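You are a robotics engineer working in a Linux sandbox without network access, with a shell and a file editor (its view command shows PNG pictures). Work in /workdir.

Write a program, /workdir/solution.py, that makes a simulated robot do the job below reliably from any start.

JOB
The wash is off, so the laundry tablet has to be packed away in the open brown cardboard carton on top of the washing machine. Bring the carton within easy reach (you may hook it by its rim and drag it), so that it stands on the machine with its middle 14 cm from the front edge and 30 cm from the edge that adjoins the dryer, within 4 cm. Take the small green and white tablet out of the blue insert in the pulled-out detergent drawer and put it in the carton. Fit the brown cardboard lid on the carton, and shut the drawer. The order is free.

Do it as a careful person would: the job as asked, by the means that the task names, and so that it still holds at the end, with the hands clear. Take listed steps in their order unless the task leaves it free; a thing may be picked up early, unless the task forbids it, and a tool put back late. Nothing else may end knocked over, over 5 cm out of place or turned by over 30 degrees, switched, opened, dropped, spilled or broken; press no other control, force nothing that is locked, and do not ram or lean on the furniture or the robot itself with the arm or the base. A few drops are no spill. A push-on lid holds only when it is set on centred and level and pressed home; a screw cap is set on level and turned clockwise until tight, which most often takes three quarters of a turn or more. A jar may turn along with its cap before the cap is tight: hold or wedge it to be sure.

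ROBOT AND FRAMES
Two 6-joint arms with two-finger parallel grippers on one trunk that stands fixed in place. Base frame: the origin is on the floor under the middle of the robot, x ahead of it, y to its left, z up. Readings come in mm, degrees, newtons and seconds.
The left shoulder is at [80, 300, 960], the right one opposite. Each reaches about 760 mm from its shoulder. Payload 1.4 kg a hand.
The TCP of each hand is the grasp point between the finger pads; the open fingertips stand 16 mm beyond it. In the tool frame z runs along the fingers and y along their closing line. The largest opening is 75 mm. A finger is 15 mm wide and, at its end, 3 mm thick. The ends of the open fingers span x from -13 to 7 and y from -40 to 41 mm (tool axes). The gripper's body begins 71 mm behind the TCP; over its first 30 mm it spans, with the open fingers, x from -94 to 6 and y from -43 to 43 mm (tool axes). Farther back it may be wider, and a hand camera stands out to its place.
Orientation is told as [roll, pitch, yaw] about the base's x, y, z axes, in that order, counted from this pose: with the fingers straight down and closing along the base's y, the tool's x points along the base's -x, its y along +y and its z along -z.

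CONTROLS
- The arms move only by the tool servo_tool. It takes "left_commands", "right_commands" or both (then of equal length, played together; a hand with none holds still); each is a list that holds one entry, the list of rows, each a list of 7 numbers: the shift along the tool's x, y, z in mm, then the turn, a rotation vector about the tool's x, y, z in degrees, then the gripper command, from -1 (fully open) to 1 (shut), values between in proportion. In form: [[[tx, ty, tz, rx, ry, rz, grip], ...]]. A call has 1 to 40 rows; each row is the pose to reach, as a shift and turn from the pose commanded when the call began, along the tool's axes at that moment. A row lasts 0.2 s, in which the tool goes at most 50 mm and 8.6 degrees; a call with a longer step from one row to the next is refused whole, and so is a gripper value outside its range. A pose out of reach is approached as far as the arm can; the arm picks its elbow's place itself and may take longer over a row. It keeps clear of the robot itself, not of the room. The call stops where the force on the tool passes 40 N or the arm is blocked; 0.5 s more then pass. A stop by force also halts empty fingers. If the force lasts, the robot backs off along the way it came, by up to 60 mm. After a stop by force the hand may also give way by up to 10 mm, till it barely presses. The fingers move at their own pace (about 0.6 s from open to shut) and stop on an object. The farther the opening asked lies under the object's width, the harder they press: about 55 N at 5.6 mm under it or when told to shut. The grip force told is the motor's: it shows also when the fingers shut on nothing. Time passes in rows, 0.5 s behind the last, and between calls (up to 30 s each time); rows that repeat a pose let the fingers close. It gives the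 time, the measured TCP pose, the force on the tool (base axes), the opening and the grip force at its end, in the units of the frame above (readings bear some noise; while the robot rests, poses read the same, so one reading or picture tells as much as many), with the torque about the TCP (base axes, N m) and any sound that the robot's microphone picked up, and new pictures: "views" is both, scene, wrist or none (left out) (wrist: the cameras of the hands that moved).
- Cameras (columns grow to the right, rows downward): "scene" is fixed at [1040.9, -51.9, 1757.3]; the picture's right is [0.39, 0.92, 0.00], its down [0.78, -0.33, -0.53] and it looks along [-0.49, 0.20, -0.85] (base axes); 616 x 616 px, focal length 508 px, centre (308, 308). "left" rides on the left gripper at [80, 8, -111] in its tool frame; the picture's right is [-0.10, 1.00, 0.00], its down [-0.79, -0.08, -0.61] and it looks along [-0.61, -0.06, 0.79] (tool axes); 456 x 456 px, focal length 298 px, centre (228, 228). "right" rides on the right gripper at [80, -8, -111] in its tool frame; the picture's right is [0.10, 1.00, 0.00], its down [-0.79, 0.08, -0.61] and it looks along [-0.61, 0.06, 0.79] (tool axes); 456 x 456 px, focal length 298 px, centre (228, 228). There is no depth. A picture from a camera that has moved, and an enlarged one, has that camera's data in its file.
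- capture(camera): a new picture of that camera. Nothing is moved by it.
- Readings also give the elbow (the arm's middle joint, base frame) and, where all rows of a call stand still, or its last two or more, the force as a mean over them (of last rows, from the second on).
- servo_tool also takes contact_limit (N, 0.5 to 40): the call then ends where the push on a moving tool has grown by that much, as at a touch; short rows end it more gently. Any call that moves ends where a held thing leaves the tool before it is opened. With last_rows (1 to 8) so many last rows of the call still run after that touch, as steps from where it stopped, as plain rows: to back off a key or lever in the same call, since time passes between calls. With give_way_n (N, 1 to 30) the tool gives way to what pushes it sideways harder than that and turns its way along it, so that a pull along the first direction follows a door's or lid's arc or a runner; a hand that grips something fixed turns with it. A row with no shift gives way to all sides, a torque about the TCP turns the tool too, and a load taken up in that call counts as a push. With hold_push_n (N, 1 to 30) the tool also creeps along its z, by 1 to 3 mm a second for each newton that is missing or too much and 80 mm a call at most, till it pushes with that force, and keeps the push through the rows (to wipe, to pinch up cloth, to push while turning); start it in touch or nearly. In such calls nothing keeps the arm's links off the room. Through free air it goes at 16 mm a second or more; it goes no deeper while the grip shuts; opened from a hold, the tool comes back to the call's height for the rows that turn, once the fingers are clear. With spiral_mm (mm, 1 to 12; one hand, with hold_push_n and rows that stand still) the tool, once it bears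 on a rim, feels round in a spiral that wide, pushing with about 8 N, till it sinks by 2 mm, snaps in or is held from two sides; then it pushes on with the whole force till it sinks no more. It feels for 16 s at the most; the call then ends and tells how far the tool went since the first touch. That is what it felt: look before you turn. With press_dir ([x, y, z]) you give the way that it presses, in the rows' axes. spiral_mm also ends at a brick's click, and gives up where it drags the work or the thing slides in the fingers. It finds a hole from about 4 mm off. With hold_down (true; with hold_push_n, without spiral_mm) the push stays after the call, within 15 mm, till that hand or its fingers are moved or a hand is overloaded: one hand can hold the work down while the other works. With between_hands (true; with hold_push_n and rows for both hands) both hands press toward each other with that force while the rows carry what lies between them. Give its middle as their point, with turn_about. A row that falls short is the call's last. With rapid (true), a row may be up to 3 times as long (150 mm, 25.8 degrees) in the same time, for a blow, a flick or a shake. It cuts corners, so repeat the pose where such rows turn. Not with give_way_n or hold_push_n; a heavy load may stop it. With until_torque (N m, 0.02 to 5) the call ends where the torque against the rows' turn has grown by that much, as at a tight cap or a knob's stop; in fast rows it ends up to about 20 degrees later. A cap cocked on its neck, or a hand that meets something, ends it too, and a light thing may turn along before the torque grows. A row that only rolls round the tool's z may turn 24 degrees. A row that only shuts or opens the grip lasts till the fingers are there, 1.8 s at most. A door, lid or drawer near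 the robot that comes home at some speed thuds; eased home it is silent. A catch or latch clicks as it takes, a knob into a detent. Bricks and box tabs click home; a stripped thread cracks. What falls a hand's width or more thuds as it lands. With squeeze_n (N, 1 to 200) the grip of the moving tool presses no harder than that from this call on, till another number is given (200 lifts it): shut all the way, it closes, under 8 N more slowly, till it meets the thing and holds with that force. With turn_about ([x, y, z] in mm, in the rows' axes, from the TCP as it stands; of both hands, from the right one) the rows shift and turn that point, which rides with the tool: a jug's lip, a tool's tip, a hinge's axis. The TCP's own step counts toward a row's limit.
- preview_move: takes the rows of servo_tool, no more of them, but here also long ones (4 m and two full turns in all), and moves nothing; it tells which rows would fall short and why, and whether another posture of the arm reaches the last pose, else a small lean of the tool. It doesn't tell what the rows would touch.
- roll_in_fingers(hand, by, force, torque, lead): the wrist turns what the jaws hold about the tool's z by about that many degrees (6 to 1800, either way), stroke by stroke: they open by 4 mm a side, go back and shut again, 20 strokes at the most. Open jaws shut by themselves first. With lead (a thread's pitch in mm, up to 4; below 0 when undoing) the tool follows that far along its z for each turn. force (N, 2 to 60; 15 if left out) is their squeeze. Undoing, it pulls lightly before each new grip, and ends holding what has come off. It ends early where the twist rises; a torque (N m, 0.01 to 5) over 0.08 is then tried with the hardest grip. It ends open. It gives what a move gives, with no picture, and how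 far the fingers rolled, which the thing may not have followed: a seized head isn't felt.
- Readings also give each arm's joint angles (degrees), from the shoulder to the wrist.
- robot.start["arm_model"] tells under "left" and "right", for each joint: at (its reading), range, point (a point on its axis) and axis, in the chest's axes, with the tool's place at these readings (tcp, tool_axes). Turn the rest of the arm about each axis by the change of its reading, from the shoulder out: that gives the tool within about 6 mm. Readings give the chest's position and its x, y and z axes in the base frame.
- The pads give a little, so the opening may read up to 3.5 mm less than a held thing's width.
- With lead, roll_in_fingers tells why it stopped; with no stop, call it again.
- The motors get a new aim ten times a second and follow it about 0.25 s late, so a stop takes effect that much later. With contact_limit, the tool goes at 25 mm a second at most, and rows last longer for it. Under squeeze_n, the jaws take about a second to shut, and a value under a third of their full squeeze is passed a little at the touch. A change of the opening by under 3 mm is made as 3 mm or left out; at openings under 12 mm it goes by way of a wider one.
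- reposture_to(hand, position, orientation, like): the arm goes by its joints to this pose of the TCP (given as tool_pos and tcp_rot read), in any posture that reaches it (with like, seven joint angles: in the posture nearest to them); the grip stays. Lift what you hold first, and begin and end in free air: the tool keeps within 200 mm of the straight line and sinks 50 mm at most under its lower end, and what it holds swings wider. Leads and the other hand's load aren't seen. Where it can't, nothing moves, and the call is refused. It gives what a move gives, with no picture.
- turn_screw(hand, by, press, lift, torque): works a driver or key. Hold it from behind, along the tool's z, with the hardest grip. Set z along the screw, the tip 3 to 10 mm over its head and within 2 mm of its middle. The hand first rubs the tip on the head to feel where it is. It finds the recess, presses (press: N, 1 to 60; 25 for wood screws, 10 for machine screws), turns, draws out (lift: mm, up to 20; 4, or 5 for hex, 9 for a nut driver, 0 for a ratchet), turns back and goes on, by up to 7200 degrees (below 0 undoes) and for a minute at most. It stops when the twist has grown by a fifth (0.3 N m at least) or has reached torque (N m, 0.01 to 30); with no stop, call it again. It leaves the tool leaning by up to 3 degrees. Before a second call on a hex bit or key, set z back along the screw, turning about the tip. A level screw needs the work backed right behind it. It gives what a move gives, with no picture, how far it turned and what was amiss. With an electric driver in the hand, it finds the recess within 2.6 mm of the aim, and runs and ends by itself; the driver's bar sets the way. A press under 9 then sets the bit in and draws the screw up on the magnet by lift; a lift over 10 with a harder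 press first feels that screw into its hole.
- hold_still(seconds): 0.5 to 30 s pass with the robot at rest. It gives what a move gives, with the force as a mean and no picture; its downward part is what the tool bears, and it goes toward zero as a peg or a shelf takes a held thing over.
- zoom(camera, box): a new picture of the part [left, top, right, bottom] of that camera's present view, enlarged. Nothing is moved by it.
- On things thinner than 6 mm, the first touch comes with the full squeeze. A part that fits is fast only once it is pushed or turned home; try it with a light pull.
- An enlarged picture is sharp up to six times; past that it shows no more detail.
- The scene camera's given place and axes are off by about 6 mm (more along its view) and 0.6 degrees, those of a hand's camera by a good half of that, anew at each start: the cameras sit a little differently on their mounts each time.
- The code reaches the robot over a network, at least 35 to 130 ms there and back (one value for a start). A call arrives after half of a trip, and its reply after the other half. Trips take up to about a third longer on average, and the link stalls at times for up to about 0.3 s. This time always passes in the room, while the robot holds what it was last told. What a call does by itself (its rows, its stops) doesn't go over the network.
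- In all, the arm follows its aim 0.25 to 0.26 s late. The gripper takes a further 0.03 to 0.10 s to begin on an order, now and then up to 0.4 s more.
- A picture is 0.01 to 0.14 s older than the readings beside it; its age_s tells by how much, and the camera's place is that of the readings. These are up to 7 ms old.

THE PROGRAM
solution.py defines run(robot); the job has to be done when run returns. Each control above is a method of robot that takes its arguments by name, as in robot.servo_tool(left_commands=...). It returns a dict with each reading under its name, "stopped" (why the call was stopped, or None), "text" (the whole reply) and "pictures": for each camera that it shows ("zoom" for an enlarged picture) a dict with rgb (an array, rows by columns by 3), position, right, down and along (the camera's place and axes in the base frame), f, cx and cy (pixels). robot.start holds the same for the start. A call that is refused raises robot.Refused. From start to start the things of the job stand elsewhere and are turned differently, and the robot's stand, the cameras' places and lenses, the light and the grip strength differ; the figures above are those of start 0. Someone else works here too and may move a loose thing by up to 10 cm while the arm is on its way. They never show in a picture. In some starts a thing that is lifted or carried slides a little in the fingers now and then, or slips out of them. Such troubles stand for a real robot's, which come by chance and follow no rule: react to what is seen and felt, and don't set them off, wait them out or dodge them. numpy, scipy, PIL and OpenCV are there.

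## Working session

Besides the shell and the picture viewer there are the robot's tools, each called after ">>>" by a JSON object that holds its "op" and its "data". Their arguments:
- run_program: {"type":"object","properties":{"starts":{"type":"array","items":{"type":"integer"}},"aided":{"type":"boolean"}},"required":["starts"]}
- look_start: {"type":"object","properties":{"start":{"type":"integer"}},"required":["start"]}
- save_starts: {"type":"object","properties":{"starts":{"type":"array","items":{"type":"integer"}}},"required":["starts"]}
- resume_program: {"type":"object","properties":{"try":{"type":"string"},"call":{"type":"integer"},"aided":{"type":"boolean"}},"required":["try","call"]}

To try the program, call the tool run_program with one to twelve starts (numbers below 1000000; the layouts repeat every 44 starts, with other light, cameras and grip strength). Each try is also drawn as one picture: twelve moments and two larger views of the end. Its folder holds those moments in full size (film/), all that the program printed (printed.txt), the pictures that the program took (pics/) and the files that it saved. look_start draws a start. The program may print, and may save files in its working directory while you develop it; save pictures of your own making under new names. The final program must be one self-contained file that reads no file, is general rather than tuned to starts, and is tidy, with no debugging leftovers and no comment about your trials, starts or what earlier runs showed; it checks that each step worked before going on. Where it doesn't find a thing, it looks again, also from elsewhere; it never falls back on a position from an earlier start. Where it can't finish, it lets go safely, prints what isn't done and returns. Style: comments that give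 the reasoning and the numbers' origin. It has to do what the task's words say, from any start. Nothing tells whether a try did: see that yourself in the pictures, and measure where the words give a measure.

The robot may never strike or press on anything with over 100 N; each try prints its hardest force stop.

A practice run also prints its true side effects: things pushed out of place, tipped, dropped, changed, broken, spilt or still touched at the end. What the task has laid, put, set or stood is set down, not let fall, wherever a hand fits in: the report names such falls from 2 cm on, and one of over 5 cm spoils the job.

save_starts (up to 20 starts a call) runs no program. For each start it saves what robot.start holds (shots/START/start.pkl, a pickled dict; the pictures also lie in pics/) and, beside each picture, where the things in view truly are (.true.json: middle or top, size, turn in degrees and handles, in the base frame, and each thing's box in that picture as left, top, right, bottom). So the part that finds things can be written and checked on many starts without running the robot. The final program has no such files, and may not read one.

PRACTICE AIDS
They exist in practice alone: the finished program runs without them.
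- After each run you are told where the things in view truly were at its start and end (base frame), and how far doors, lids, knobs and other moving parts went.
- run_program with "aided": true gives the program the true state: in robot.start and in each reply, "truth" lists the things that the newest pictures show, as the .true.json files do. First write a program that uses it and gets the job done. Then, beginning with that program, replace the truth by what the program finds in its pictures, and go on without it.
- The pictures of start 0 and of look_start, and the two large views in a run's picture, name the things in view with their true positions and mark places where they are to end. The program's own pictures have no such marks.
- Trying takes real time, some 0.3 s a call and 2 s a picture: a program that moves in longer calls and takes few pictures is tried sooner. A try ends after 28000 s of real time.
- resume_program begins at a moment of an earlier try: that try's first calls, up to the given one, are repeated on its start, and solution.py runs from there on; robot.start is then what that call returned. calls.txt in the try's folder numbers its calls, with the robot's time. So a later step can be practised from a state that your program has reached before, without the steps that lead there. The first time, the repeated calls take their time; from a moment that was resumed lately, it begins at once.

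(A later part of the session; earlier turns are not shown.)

```bash
cd /workdir; wc -l src/*.py; cat src/60_plan.py
```

```text
   160 src/10_head.py
   137 src/20_arm.py
   393 src/30_vision.py
   216 src/40_motion.py
   445 src/50_scene.py
   428 src/60_plan.py
   544 src/70_job.py
  2323 total
# ---------------------------------------------------------------- planning

# A plan for one hand: its cost, the arm, and the tool's poses in their order.
Plan = namedtuple("Plan", "cost arm poses")
NO_PLAN = Plan(np.inf, None, None)

WALL_GAP = 50.0                             # opening round the carton's wall: 24 mm a side
LID_GAP = 62.0                              # and round the lid's edge: 18 mm a side
LID_BITE = 19.0                             # how far the fingertips reach in under and over the lid
OVERHANG = 30.0                             # of the lid as it is laid on: the finger stays outside
PAST_TOUCH = 10.0                           # it is lowered this far past where it should meet the rim
NUDGE_GAP = 16.0                            # two tips, one over the other, can't both miss a skirt
STAND_OFF = 16.0                            # the fingertips may truly be this far ahead of their reading
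NEAR_GOAL, GOOD_ENOUGH = 25.0, 32.0         # the rest of the 40 mm is for the errors of measuring
NEAR_STAGE = 17.0
ROOMY = 16.0                                # a plan that costs less has about half its margins to spare


def cheapest(arm, paths, cost):
    if not cost.size:
        return NO_PLAN
    best = np.unravel_index(np.argmin(cost), cost.shape)
    return Plan(cost[best], arm, paths[best])


def cheapest_few(cost, most=None):
    """The places of the finite costs, the cheapest first."""
    return np.argsort(cost)[:np.isfinite(cost).sum()][:most]


def best_of(plans):
    return min(plans, key=lambda plan: plan.cost, default=NO_PLAN)


def backed(tools, back, up):
    return shift(z=up) @ tools @ shift(z=-back)


def tip_at(spots, axes, inset=0.0):
    """Tool poses that put the point inset mm behind the fingertips on the spots."""
    return moved(spots) @ axes @ shift(z=inset - TIP)


def off_axis(tools, point):
    """Degrees between a point and the axis of the hand's camera."""
    sight = placed(inverse(tools @ HAND_CAMERA), [point])[..., 0, :]
    return np.degrees(np.arccos(sight[..., 2] / norm(sight)))


def wall_grasps():
    """Pinches of the carton's walls in its frame, the TCP 13 mm under the rim, and their costs."""
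    side, along, slant, roll = combinations((0, 90, 180, 270), np.linspace(-1, 1, 9), np.arange(21, 160, 6), (0, 180))
    length, width = (np.where(side % 180, CARTON[1 - i], CARTON[i]) / 2 for i in (0, 1))
    grasps = (turn("z", side) @ shift(along * (length - 24), width - CARD / 2, CARTON[2] / 2 - 13)
              @ pointing(0, slant, roll))
    room = hand_room(grasps, hollow(np.eye(4), CARTON, CARD), WALL_GAP)
    cost = tight(room - 6, 12) + 2 * along ** 2 + np.abs(slant - 90) / 25
    return grasps[np.isfinite(cost)], cost[np.isfinite(cost)]


def lid_grasps():
    """Pinches of the lid's edge in its frame: the grasps, the way out through that edge, and costs."""
    edge, along, slant, roll = combinations((0, 90, 180, 270), (-1, -0.7, -0.35, 0, 0.35, 0.7, 1),
                                            np.arange(-45, 46, 15), (-90, 90))
    depth, length = (np.where(edge % 180, LID[1 - i], LID[i]) / 2 for i in (0, 1))
    frame = turn("z", edge)
    grasps = frame @ shift(depth, along * (length - 14)) @ pointing(180 + slant, 0, roll) @ shift(z=LID_BITE - TIP)
    out = frame[:, :3, 0].round()
    room = hand_room(askew(0 * out, OVERHANG * out) @ grasps, hollow(np.eye(4), CARTON, CARD), WIDEST)
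    cost = (tight(room - 5, 6) + tight(hand_room(grasps, [(np.eye(4), LID)], LID[2], FINGERS) - 12, 10)
            + (slant / 20) ** 2 + 2 * along ** 2 + 8 * along ** 4)
    good = np.isfinite(cost)
    return grasps[good], out[good], cost[good]


def lid_fittings(out, tilt=10):
    """The four ways (..., 4, stages, 4, 4) to lay on the lid held toward out, in the carton's frame.

    It leans to one side by more than the skirt's height and comes down 14 mm beyond that wall, till
    its far skirt has surely met the rim.  It is tilted down about that, so that the side skirt gets
    a deep hold, and drawn 8 mm past the touch, which pulls the carton square.  Then it is levelled
    while the pull goes on, so that the other skirt passes its wall.
    """
    lean, beyond, fall, over_rim = np.array([(25, 14, 10, 38), (25, 14, 10, -PAST_TOUCH), (25, 14, tilt, -1),
                                             (25, -8, tilt, -1), (0, -22, tilt, tilt - SKIRT)]).T[..., None]
    out = out[..., None, None, :] * np.array([1, 1, -1, -1])[:, None, None]
    side = np.cross([0, 0, 1], out) * np.array([1, -1, 1, -1])[:, None, None]
    lids = askew(fall * out + lean * side, OVERHANG * out + beyond * side)
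    return shift(z=(over_rim + SKIRT - fall)[:, 0]) @ lids @ turn("z", np.array([[0], [0], [180], [180]]))


def fitting_sides(carton, lids):
    """For one such way, the carton's side that the lid overhangs, and that which it leans to at first."""
    first, last = (inverse(carton) @ lids[[0, -1]])[:, :3, 3] * [1, 1, 0]
    side = ((first - last) / norm(first - last)).round()
    return np.cross([0, 0, 1], side) * np.sign(np.cross([0, 0, 1], side) @ last), side


class Planner:
    """Searches hand poses and places for the things.  It moves nothing."""

    def __init__(self, scene, arms):
        self.scene, self.arms = scene, list(arms.values())
        self.wall_grasps, self.lid_grasps = wall_grasps(), lid_grasps()

    def on_machine(self, x, y, height, yaw):
        """Upright poses at places in the machine's frame; the yaw counts in the base frame."""
        x, y = np.broadcast_arrays(x, y)
        return standing(*placed(self.scene.machine, np.stack([x, y, 0 * x + height], -1)).T, yaw)

    def rest(self, arm):
        """Folded poses clear of the work, those first that hide the least of it from the camera."""
        scene = self.scene
        swing, shoulder, elbow = combinations(np.arange(-100, 101, 20.0), (-50, -30, -15), (80, 105, 130))
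        joints = np.stack([swing, shoulder, elbow, 0 * swing + 70, 0 * swing, 0 * swing], -1)
        x, y, z = combinations(np.linspace(LEFT - 40, RIGHT - 40, 9), np.linspace(-40, BACK - 20, 9), (TOP - 40, RIM))
        work = placed(scene.machine, np.stack([x, y, z], -1))
        centres, radii = arm_balls(arm.hand, joints, WIDEST)
        # The other arm needs the room over the top and along its edges, and that where its forearm crosses.
        rooms = [block((LEFT - 80, -40, TOP - 40), (RIGHT, BACK - 100, RIM + 150), scene.machine),
                 block((150, -250, TOP), (600, 250, RIM + 200))]
        apart = (distance_to(rooms, centres) - radii).min(-1)
        cost = (200 * scene.hidden(centres, radii, work) + np.abs(swing) / 25 + np.maximum(80 - apart, 0) / 8
                + tight(arm.clearance(joints, scene.blocks(arm), WIDEST) - 25, 30) + tight(joint_slack(joints), 30))
        return arm_frames(arm.hand, joints[cheapest_few(cost)])[3]

    # -- sliding and dragging

    def slide(self, way):
        """A shut fingertip on the lid, which is to go a way: its poses from pressing to lifting."""
        scene = self.scene
        x, y = combinations(np.linspace(-1, 1, 5) * (LID[0] / 2 - 22), np.linspace(-1, 1, 5) * (LID[1] / 2 - 20))
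        borne = np.array([scene.footing(way[[0, len(way) // 2, -1]], LID, load).min() for load in zip(x, y)])
        spots, cost = np.stack([x, y, 0 * x + LID[2] / 2], -1), np.hypot(x, y) / 12 + tight(borne - 15, 25)
        if scene.covered and len(way) > 1:
            # Friction alone hardly moves the shut carton, so the tip had best hang over its trailing edge.
            back = (inverse(way[-1]) @ way[0])[:3, 3] * [1, 1, 0]
            rays = placed(turn("z", np.arange(-30, 31, 10)), [back / norm(back)])[:, 0]
            reach = np.abs(rays / (LID / 2 + 13))
            square = np.abs(back / norm(back))[np.argmax(reach, -1)]
            spots = np.vstack([spots, rays / reach.max(-1)[:, None] + [0, 0, LID[2] / 2 - 5]])
            cost = np.append(cost + 100, np.abs(np.arange(-30, 31, 10)) / 4 + tight(square - 0.6, 0.4))
        spot, aside, dip, roll = combinations(cheapest_few(cost), (-25, 0, 25), (78, 65, 52, 40, 31, 24), (0, 90, -90))
        spots = np.swapaxes(placed(way, spots[spot]), 0, 1)
        cost = cost[spot] + ((78 - dip) / 14) ** 2 + np.abs(aside) / 25 + np.abs(roll) / 45
        plans = []
        for arm in self.arms:
            heading = bearing(arm.hand, spots[:, len(way) // 2]) + aside
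            touch = tip_at(spots, pointing(heading, dip, roll)[:, None])
            paths = np.concatenate([shift(z=40) @ touch[:, :1], touch, shift(z=30) @ touch[:, -1:]], 1)
            bent = tip_at(spots[:, 0], pointing(heading, dip - 6, roll))        # the wrist gives as it presses
            above = hand_room(bent, [(way[0], LID)], 0, FINGER_ENDS)
            blocks = scene.blocks(arm, lid=False, carton=not scene.covered)
            plans.append(cheapest(arm, paths, cost + tight(above - 3, 10)
                                  + arm.rate(paths, blocks, 0, 12, skip=FINGER_ENDS)))
        return best_of(plans)

    def drag(self, way):
        """A pinch of the carton's wall that takes it a way: its poses from above it to above it."""
        grasps, cost = self.wall_grasps
        held = way @ grasps[:, None]
        paths = np.concatenate([backed(held[:, :1], 40, 35), held, backed(held[:, -1:], 40, 35)], 1)
        return best_of(cheapest(arm, paths, cost + arm.rate(paths, self.scene.blocks(arm, carton=False), WALL_GAP, 12))
                       for arm in self.arms)

    # -- the tablet

    def peek(self, point):
        """A pose from which a hand's camera looks down on a point, as steeply as the arm allows."""
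        plans = []
        for arm in self.arms:
            back, aside, height, dip, roll = combinations(np.arange(0, 201, 40), (-60, 0, 60), (170, 230, 290),
                                                          np.arange(30, 121, 15), (0, 60, -60, 100, -100))
            frame = moved(point) @ turn("z", bearing(arm.hand, point))
            tools = frame @ shift(-back, aside, height) @ pointing(0, dip, roll) @ moved(-HAND_CAMERA[:3, 3])
            low = placed(inverse(tools @ HAND_CAMERA), [point])[:, 0, 1] > 0        # where the fingers are in the way
            cost = (40 * np.hypot(back, aside) / height + tight(27 - off_axis(tools, point), 12)
                    + height / 100 + 20 * low)
            tools, cost = tools[np.isfinite(cost), None], cost[np.isfinite(cost)]
            plans.append(cheapest(arm, tools, cost + arm.rate(tools, self.scene.blocks(arm), WIDEST, 25)))
        return best_of(plans)

    def pick_tablet(self, arm, tablet):
        """Above the tablet and round it, the tips 2 mm over the floor; with the width taken and the play."""
        scene = self.scene
        way, skew, dip, lean = combinations((0, 90, 180, 270), (-24, -12, 0, 12, 24),
                                            np.arange(40, 115, 6), (-12, 0, 12))
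        size = np.abs(turn("z", -yaw_of(tablet)) @ tablet)[:3, :3] @ TABLET         # as it lies
        floor = tablet[2, 3] - size[2] / 2
        grasps = tip_at([*tablet[:2, 3], floor + 9], pointing(yaw_of(tablet) + way + skew, dip) @ turn("x", lean), 7)
        paths = np.stack([backed(grasps, 30, 35), backed(grasps, 12, 14), grasps], 1)
        cost = (skew / 12) ** 2 + (lean / 6) ** 2 + ((dip - 90) / 20) ** 2
        # The floor that the tablet lies on is meant to be neared, so the blocks end below it.
        blocks = [(pose @ shift(z=-12) if abs(pose[2, 3] + size[2] / 2 - floor) < 4 else pose, size)
                  for pose, size in scene.blocks(arm)]
        options = []
        for across, play in itertools.product((0, 1), (26, 20, 15)):
            chosen = way % 180 == 90 * (1 - across)
            rating = arm.rate(paths[chosen], blocks, size[across] + play, 2) + (26 - play) ** 2 / 20
            options.append((cheapest(arm, paths[chosen], cost[chosen] + rating), size[across], play))
        return min(options, key=lambda option: option[0].cost)

    def put_tablet(self, arm, carton, gap, margin=0.0):
        """From above the rim down to the carton's floor.  Far out the hand has to come in flatter."""
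        walls = hollow(carton, CARTON, CARD)[:4]
        x, y, aside, dip, roll = combinations(np.linspace(-60, 60, 7), np.linspace(-26, 26, 5), np.linspace(-30, 30, 5),
                                              (46, 52, 58, 65, 74, 84), np.linspace(-90, 90, 9))
        spots = placed(carton, np.stack([x, y, 0 * x + CARD + 18 - CARTON[2] / 2], -1))
        frames = moved(spots) @ turn("z", bearing(arm.hand, spots) + aside)
        ends = frames @ pointing(0, dip, roll) @ shift(z=7 - TIP)
        cost = arm.rate(ends[:, None], [], gap, 0, margin) + np.hypot(x, y) / 30 + np.abs(roll) / 45
        able = np.isfinite(cost)
        cost[able] += tight(hand_room(ends[able], walls, gap) - 8 - margin, 15)
        i, back, flatter = combinations(cheapest_few(cost, 40), (0, 25, 50), (0, 12, 24, 36))
        up = np.linspace(1, 0, 5)[:, None]
        paths = np.swapaxes(frames[i] @ shift(-back * up, 0, 114 * up) @ pointing(0, dip[i] - flatter * up, roll[i])
                            @ shift(z=7 - TIP), 0, 1)
        cost = (cost[i] / 2 + flatter / 14 + tight(hand_room(paths, walls, gap).min(-1) - 8 - margin, 15)
                + arm.rate(paths, self.scene.blocks(arm, carton=False), gap, 10, margin, FINGER_ENDS))
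        return cheapest(arm, paths, cost)

    def relay_tablet(self, pick, gap, other):
        """From above down to a free place on the machine's top where the other hand can take it."""
        scene, arm = self.scene, pick.arm
        x, y, yaw = combinations(np.arange(LEFT + 45, RIGHT - 40, 25), np.arange(SHOULDER + 45, 400, 25),
                                 np.arange(0, 360, 20))
        places = self.on_machine(x, y, TOP + TABLET[2] / 2, yaw)
        things = [(scene.carton, CARTON), (scene.lid, LID)] + [scene.soap] * (scene.soap is not None)
        cost = (tight(distance_to(things, places[:, :3, 3]) - 45, 40)
                + tight(640 - norm(places[:, :2, 3] - arm_base(other.hand)[:2]), 250))
        places, cost = places[np.isfinite(cost)], cost[np.isfinite(cost)]
        paths = shift(z=np.array([55, 25, 3])) @ (places @ inverse(scene.tablet) @ pick.poses[-1])[:, None]
        cost += arm.rate(paths, scene.blocks(arm), gap, 10, skip=FINGERS)
        for i in cheapest_few(cost, 30):
            if self.pick_tablet(other, places[i])[0].cost < 25:
                return paths[i]
        return None

    def packing_way(self, pickers, relay=None):
        """A way for the carton to a place near its goal where the tablet can be set down in it."""
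        scene = self.scene
        stage = scene.local(scene.stage)
        x, y, twist = combinations(stage[0] + np.arange(-224, 161, 32), stage[1] + np.arange(-64, 241, 32),
                                   (0, -30, 30, -60, 60))
        places = self.on_machine(x, y, TOP + CARTON[2] / 2, yaw_of(scene.carton) + twist)
        reach = np.min([norm(places[:, :2, 3] - arm_base(arm.hand)[:2]) for arm, _ in pickers], 0)
        cost = (np.minimum(scene.off_stage(places), 60) / 6 + scene.off_stage(places) / 60 + np.abs(twist) / 15
                + norm(places[:, :2, 3] - scene.carton[:2, 3]) / 60 + tight(640 - reach, 90)
                + tight(scene.footing(places, CARTON) - 40, 20)
                + tight(footprint_gap(places, CARTON, scene.lid, LID) - 15, 15))
        if relay is not None:
            cost += tight(footprint_gap(places, CARTON, relay[-1], 0 * TABLET) - 55, 20)
        for i in cheapest_few(cost, 200):
            way = scene.way(scene.carton, places[i], CARTON, (scene.lid, LID))
            puts = (self.put_tablet(arm, places[i], gap, 3).cost < ROOMY + 4 for arm, gap in pickers)
            if way is not None and any(puts) and np.isfinite(self.drag(way[:6]).cost):
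                return way
        return None

    def clearing_way(self):
        """A way for the lid to the machine's front left, where it leaves the carton room."""
        scene = self.scene
        x, y = combinations(np.arange(-60, 41, 20.0), np.arange(170, 300, 20.0))
        places = self.on_machine(x, y, TOP + LID[2] / 2, yaw_of(scene.lid))
        cost = x / 4 + y / 8 + tight(scene.footing(places, LID) - 35, 20)
        for i in cheapest_few(cost):
            if norm(places[i, :2, 3] - scene.lid[:2, 3]) < 30:
                break
            way = scene.way(scene.lid, places[i], LID, (scene.carton, CARTON))
            if way is not None and np.isfinite(self.slide(way[:6]).cost):
                return way
        return None

    # -- the drawer

    def push_drawer(self):
        """A shut fingertip on the panel, beside or over the handle: before it, on it, and home."""
        scene = self.scene
        spot, aside, dip, roll = combinations(range(3), range(-70, 71, 10), range(0, 71, 10), range(-90, 91, 30))
        x, z = np.array([(-64, 790), (0, 801), (64, 790)])[spot].T
        axes = pointing(90 + aside, dip, roll)
        home = scene.machine @ tip_at(np.stack([x, 0 * x + PANEL_FACE + DRAWER_TRAVEL, z], -1), axes)
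        back = np.array([scene.drawer_out + 30, scene.drawer_out, scene.drawer_out / 2, 0])
        paths = moved(-back[:, None] * scene.machine[:3, 1]) @ home[:, None]
        # A push across the fingers bends the soft wrist, so they should point along the runners.
        cost = 40 * (1 - axes[:, 1, 2]) + np.abs(x) / 40 + np.abs(roll) / 90
        cost += tight(hand_room(home, scene.drawer_blocks(0)[1:], 0) - 3, 8)
        cost += tight(hand_room(home, [scene.body], 0, FINGER_ENDS) - 6, 15)
        paths, cost = paths[np.isfinite(cost)], cost[np.isfinite(cost)]
        ratings = [arm.rate(paths, scene.blocks(arm, drawer=False), 0, 6, skip=FINGER_ENDS) for arm in self.arms]
        return best_of(cheapest(arm, paths, cost + rating) for arm, rating in zip(self.arms, ratings))

    # -- the lid

    def lid_picks(self, arm, lids, margin):
        """For each place of the lid and each grasp: the poses to look from, before it, on it and lifted,
        and a cost.  Till the hand's camera has looked, the lower finger stays above the machine."""
        grasps, _, cost = self.lid_grasps
        dips = np.array([3.0, 12.0])
        tools = shift(z=3) @ lids[:, None, None] @ grasps[:, None] @ turn("x", np.outer(grasps[:, 2, 1], dips))
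        tips, along = (tools @ shift(z=TIP))[..., :3, 3], tools[..., :3, 2]
        # Fingers that point along the machine's edge come down well beside it, lest the lower one land on it.
        away = self.scene.inset(tips)[..., None] - self.scene.inset(tips[..., None, :] + np.eye(3))
        beside = moved(18 * (away - (away * along).sum(-1, keepdims=True) * along) * [1, 1, 0]) @ tools
        paths = np.stack([backed(beside, 50, 50), backed(beside, 45, 0), tools, backed(tools, 0, 85)], -3)
        rating = np.full(tools.shape[:3], np.inf)
        over = self.scene.inset(tips) < -8
        blocks = self.scene.blocks(arm, lid=False, carton=False)
        rating[over] = 2 * arm.rate(paths[over], blocks, LID_GAP, 3 + margin, margin)
        # The robot refuses to near its beam, and the hand's error may add 20 mm toward that.
        rating += dips / 4 + 2 * tight(hand_room(paths[..., 1:3, :, :], [block(*BEAM)], LID_GAP).min(-1) - 25, 30)
        best = np.argmin(rating, -1)
        return np.take_along_axis(paths, best[..., None, None, None, None], 2)[:, :, 0], rating.min(-1) + cost

    def nudge(self, carton, lid, out, length):
        """Fingertips that push the lid's skirt on one side in by a length: clear of it, close, and done."""
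        along, aside, dip, roll = combinations((-0.25, 0, 0.25), np.arange(-165, 181, 15),
                                               (4, 12, 22, 34, 48, 62, 76), (-90, 90))
        cost = 60 * along ** 2 + (dip / 28) ** 2
        # A lid that is turned on the carton is pushed toward the end that stands out.
        along = np.clip(along - 0.15 * wrapped(yaw_of(lid) - yaw_of(carton), 180), -0.7, 0.7)
        inward = -carton[:3, :3] @ out
        lid = lid @ turn("z", 180 * (lid[:3, 0] @ carton[:3, 0] < 0))
        spots = placed(lid, (out + along[:, None] * np.cross([0, 0, 1], out)) * LID / 2)
        axes = pointing(np.degrees(np.arctan2(inward[1], inward[0])) + aside, dip, roll)
        # Fingers that come from the side or from above touch with their flanks.
        askance = 1 - axes[:, :3, 2] @ inward
        touch = tip_at(spots - np.outer(10 * np.minimum(askance, 1), inward), axes)
        paths = moved(np.outer((-2 * STAND_OFF, -STAND_OFF, length), inward)) @ touch[:, None]
        cost += 12 * askance + tight(1.35 - askance, 0.3) + 15 * (off_axis(paths[:, 0], lid[:3, 3]) > 60)
        cost += tight(hand_room(touch, [(lid, LID), (carton, CARTON)], NUDGE_GAP, FINGER_ENDS) - 5, 10)
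        paths, cost = paths[np.isfinite(cost)], cost[np.isfinite(cost)]
        return best_of(cheapest(arm, paths, cost + arm.rate(paths, self.scene.blocks(arm, carton=False, lid=False),
                                                            NUDGE_GAP, 14)) for arm in self.arms)

    def seating_way(self, sides):
        """A way for the lid, still askew and taking the carton along, to where a low side can be reached."""
        scene = self.scene
        x, y = combinations(np.arange(-20, 280, 30.0), np.arange(160, 470, 30.0))
        places = self.on_machine(x, y, TOP + CARTON[2] / 2, yaw_of(scene.carton))
        on_carton, steps = inverse(scene.carton) @ scene.lid, (inverse(scene.carton) @ places)[:, :3, 3]
        # Moved toward a low side, the lid would slide off.
        cost = (norm(steps) / 20 + tight(scene.footing(places, CARTON) - 45, 20)
                + tight(0.3 * norm(steps) - (steps @ np.transpose(sides)).max(-1), 1))
        for i in cheapest_few(cost):
            cost[i] += min(self.nudge(places[i], places[i] @ on_carton, side, 20).cost for side in sides)
        ways = (scene.way(scene.carton, places[i], CARTON, None) for i in cheapest_few(cost))
        return next((way @ on_carton for way in ways if way is not None), None)

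    def lay_lid(self, arm, grasp, out, carton):
        """The lid's poses while it is laid on, so that it can be pushed home; None if there are none."""
        best, least = None, np.inf
        blocks = self.scene.blocks(arm, carton=False, lid=False)
        for tilt, way in itertools.product((18, 14, 10), range(4)):
            lids = carton @ lid_fittings(out, tilt)[way]
            cost = arm.rate((lids @ grasp)[None], blocks, LID[2], 6)[0] - tilt
            if cost < least:
                end, side = fitting_sides(carton, lids)
                after = carton @ moved(-18 * side - 8 * end)
                home, spare = (self.nudge(after, after @ askew(SKIRT * low, OVERHANG * low), low, OVERHANG).cost
                               for low in (end, side))
                cost += home + min(spare / 2, 8) + self.scene.off_goal(after) / 4
            if cost < least:
                best, least = lids, cost
        return best

    def yielding_way(self, lid):
        """A way for the carton to the nearest place where it lets the lid pass to a pose."""
        scene = self.scene
        passage = scene.way(scene.lid, lid, LID, None)
        if passage is None:
            return None
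        x, y = combinations(np.arange(100, 361, 20.0), np.arange(160, 461, 20.0))
        places = self.on_machine(x, y, TOP + CARTON[2] / 2, yaw_of(scene.carton))
        cost = (norm(places[:, :2, 3] - scene.carton[:2, 3]) / 10 + tight(scene.footing(places, CARTON) - 40, 10)
                + tight(footprint_gap(passage[:, None], LID, places, CARTON).min(0) - 20, 15))
        ways = (scene.way(scene.carton, places[i], CARTON, (scene.lid, LID)) for i in cheapest_few(cost, 25))
        return next((way for way in ways if way is not None and np.isfinite(self.drag(way).cost)), None)

    def lid_plans(self):
        """Where lid and carton should stand for one grasp to take the lid up and put it on.

        Yields the pick, its grasp, the way out of that and the two places, the cheapest first; a place
        is None where the thing can stay.  Places yet to be reached get wider margins, since they are
        reached only roughly.
        """
        scene = self.scene
        grasps, outs, _ = self.lid_grasps
        x, y = np.hstack([combinations(np.arange(-50, 151, 20.0), np.arange(124, 185, 10.0)),
                          combinations(np.arange(-77, -20, 10.0), np.arange(190, 460, 30.0))])
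        lids = self.on_machine(x, y, TOP + LID[2] / 2, yaw_of(scene.lid))
        # A slide of a few mm would be lost in the arm's softness.
        worthwhile = (scene.footing(lids, LID) >= 23) & (norm(lids[:, :2, 3] - scene.lid[:2, 3]) > 15)
        lids = np.concatenate([[scene.lid], lids[worthwhile]])
        lid_cost = 20 + norm(lids[:, :2, 3] - scene.lid[:2, 3]) / 60 + tight(scene.footing(lids, LID) - 21, 20)
        lid_cost += [25 * (scene.way(scene.lid, lid, LID, (scene.carton, CARTON)) is None) for lid in lids]
        lid_cost[0] = tight(scene.footing(scene.lid, LID) - 4, 1)
        # Failing all places at the stage, the lid is put on elsewhere and the shut carton moved.
        stage = scene.stage
        ring = [(0, 0), *itertools.product((10, 28, 56, 90, 130), range(0, 360, 60))]
        spot, twist = combinations(range(len(ring)), np.arange(-90, 90, 15.0))
        radius, way = np.array(ring)[spot].T
        spots = (moved(stage) @ turn("z", yaw_of(scene.machine) + way) @ shift(radius, 0, CARTON[2] / 2))[:, :3, 3]
        cartons = np.concatenate([[scene.carton], standing(*spots.T, yaw_of(scene.carton) + twist)])
        off = scene.off_stage(cartons)
        carton_cost = (np.append(0, 20 + np.abs(twist) / 8) + off / 4 + 45 * (off > NEAR_STAGE)
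                       + np.maximum(scene.beyond_goal(cartons), 0) + tight(scene.footing(cartons, CARTON) - 40, 10))
        apart = footprint_gap(lids[:, None], LID, cartons, CARTON) - 12
        apart[0, 0] += 8
        base = lid_cost[:, None] + carton_cost + tight(apart, 10)

        options = []
        for arm in self.arms:
            picks, pick_cost = (np.concatenate(parts) for parts in
                                zip(self.lid_picks(arm, lids[:1], 0), self.lid_picks(arm, lids[1:], 4)))
            useful = cheapest_few(pick_cost.min(0), 70)
            if not len(useful):
                continue
            fittings = lid_fittings(outs[useful])[:, :, (0, 1, 4)]
            paths = cartons[:, None, None, None] @ fittings @ grasps[useful, None, None]
            slack = np.append(0, np.full(len(cartons) - 1, 6))[:, None, None]
            fit_cost = arm.rate(paths, [scene.body], LID[2], 8, slack).min(-1)
            total = pick_cost[:, None, useful] + fit_cost
            for i, j in np.argwhere(np.isfinite(base + total.min(-1))):
                g = useful[np.argmin(total[i, j])]
                options.append((Plan(base[i, j] + total[i, j].min(), arm, picks[i, g]), g, i, j))
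        for pick, g, i, j in sorted(options, key=lambda option: option[0].cost):
            yield pick, grasps[g], outs[g], lids[i] if i else None, cartons[j] if j else None
```

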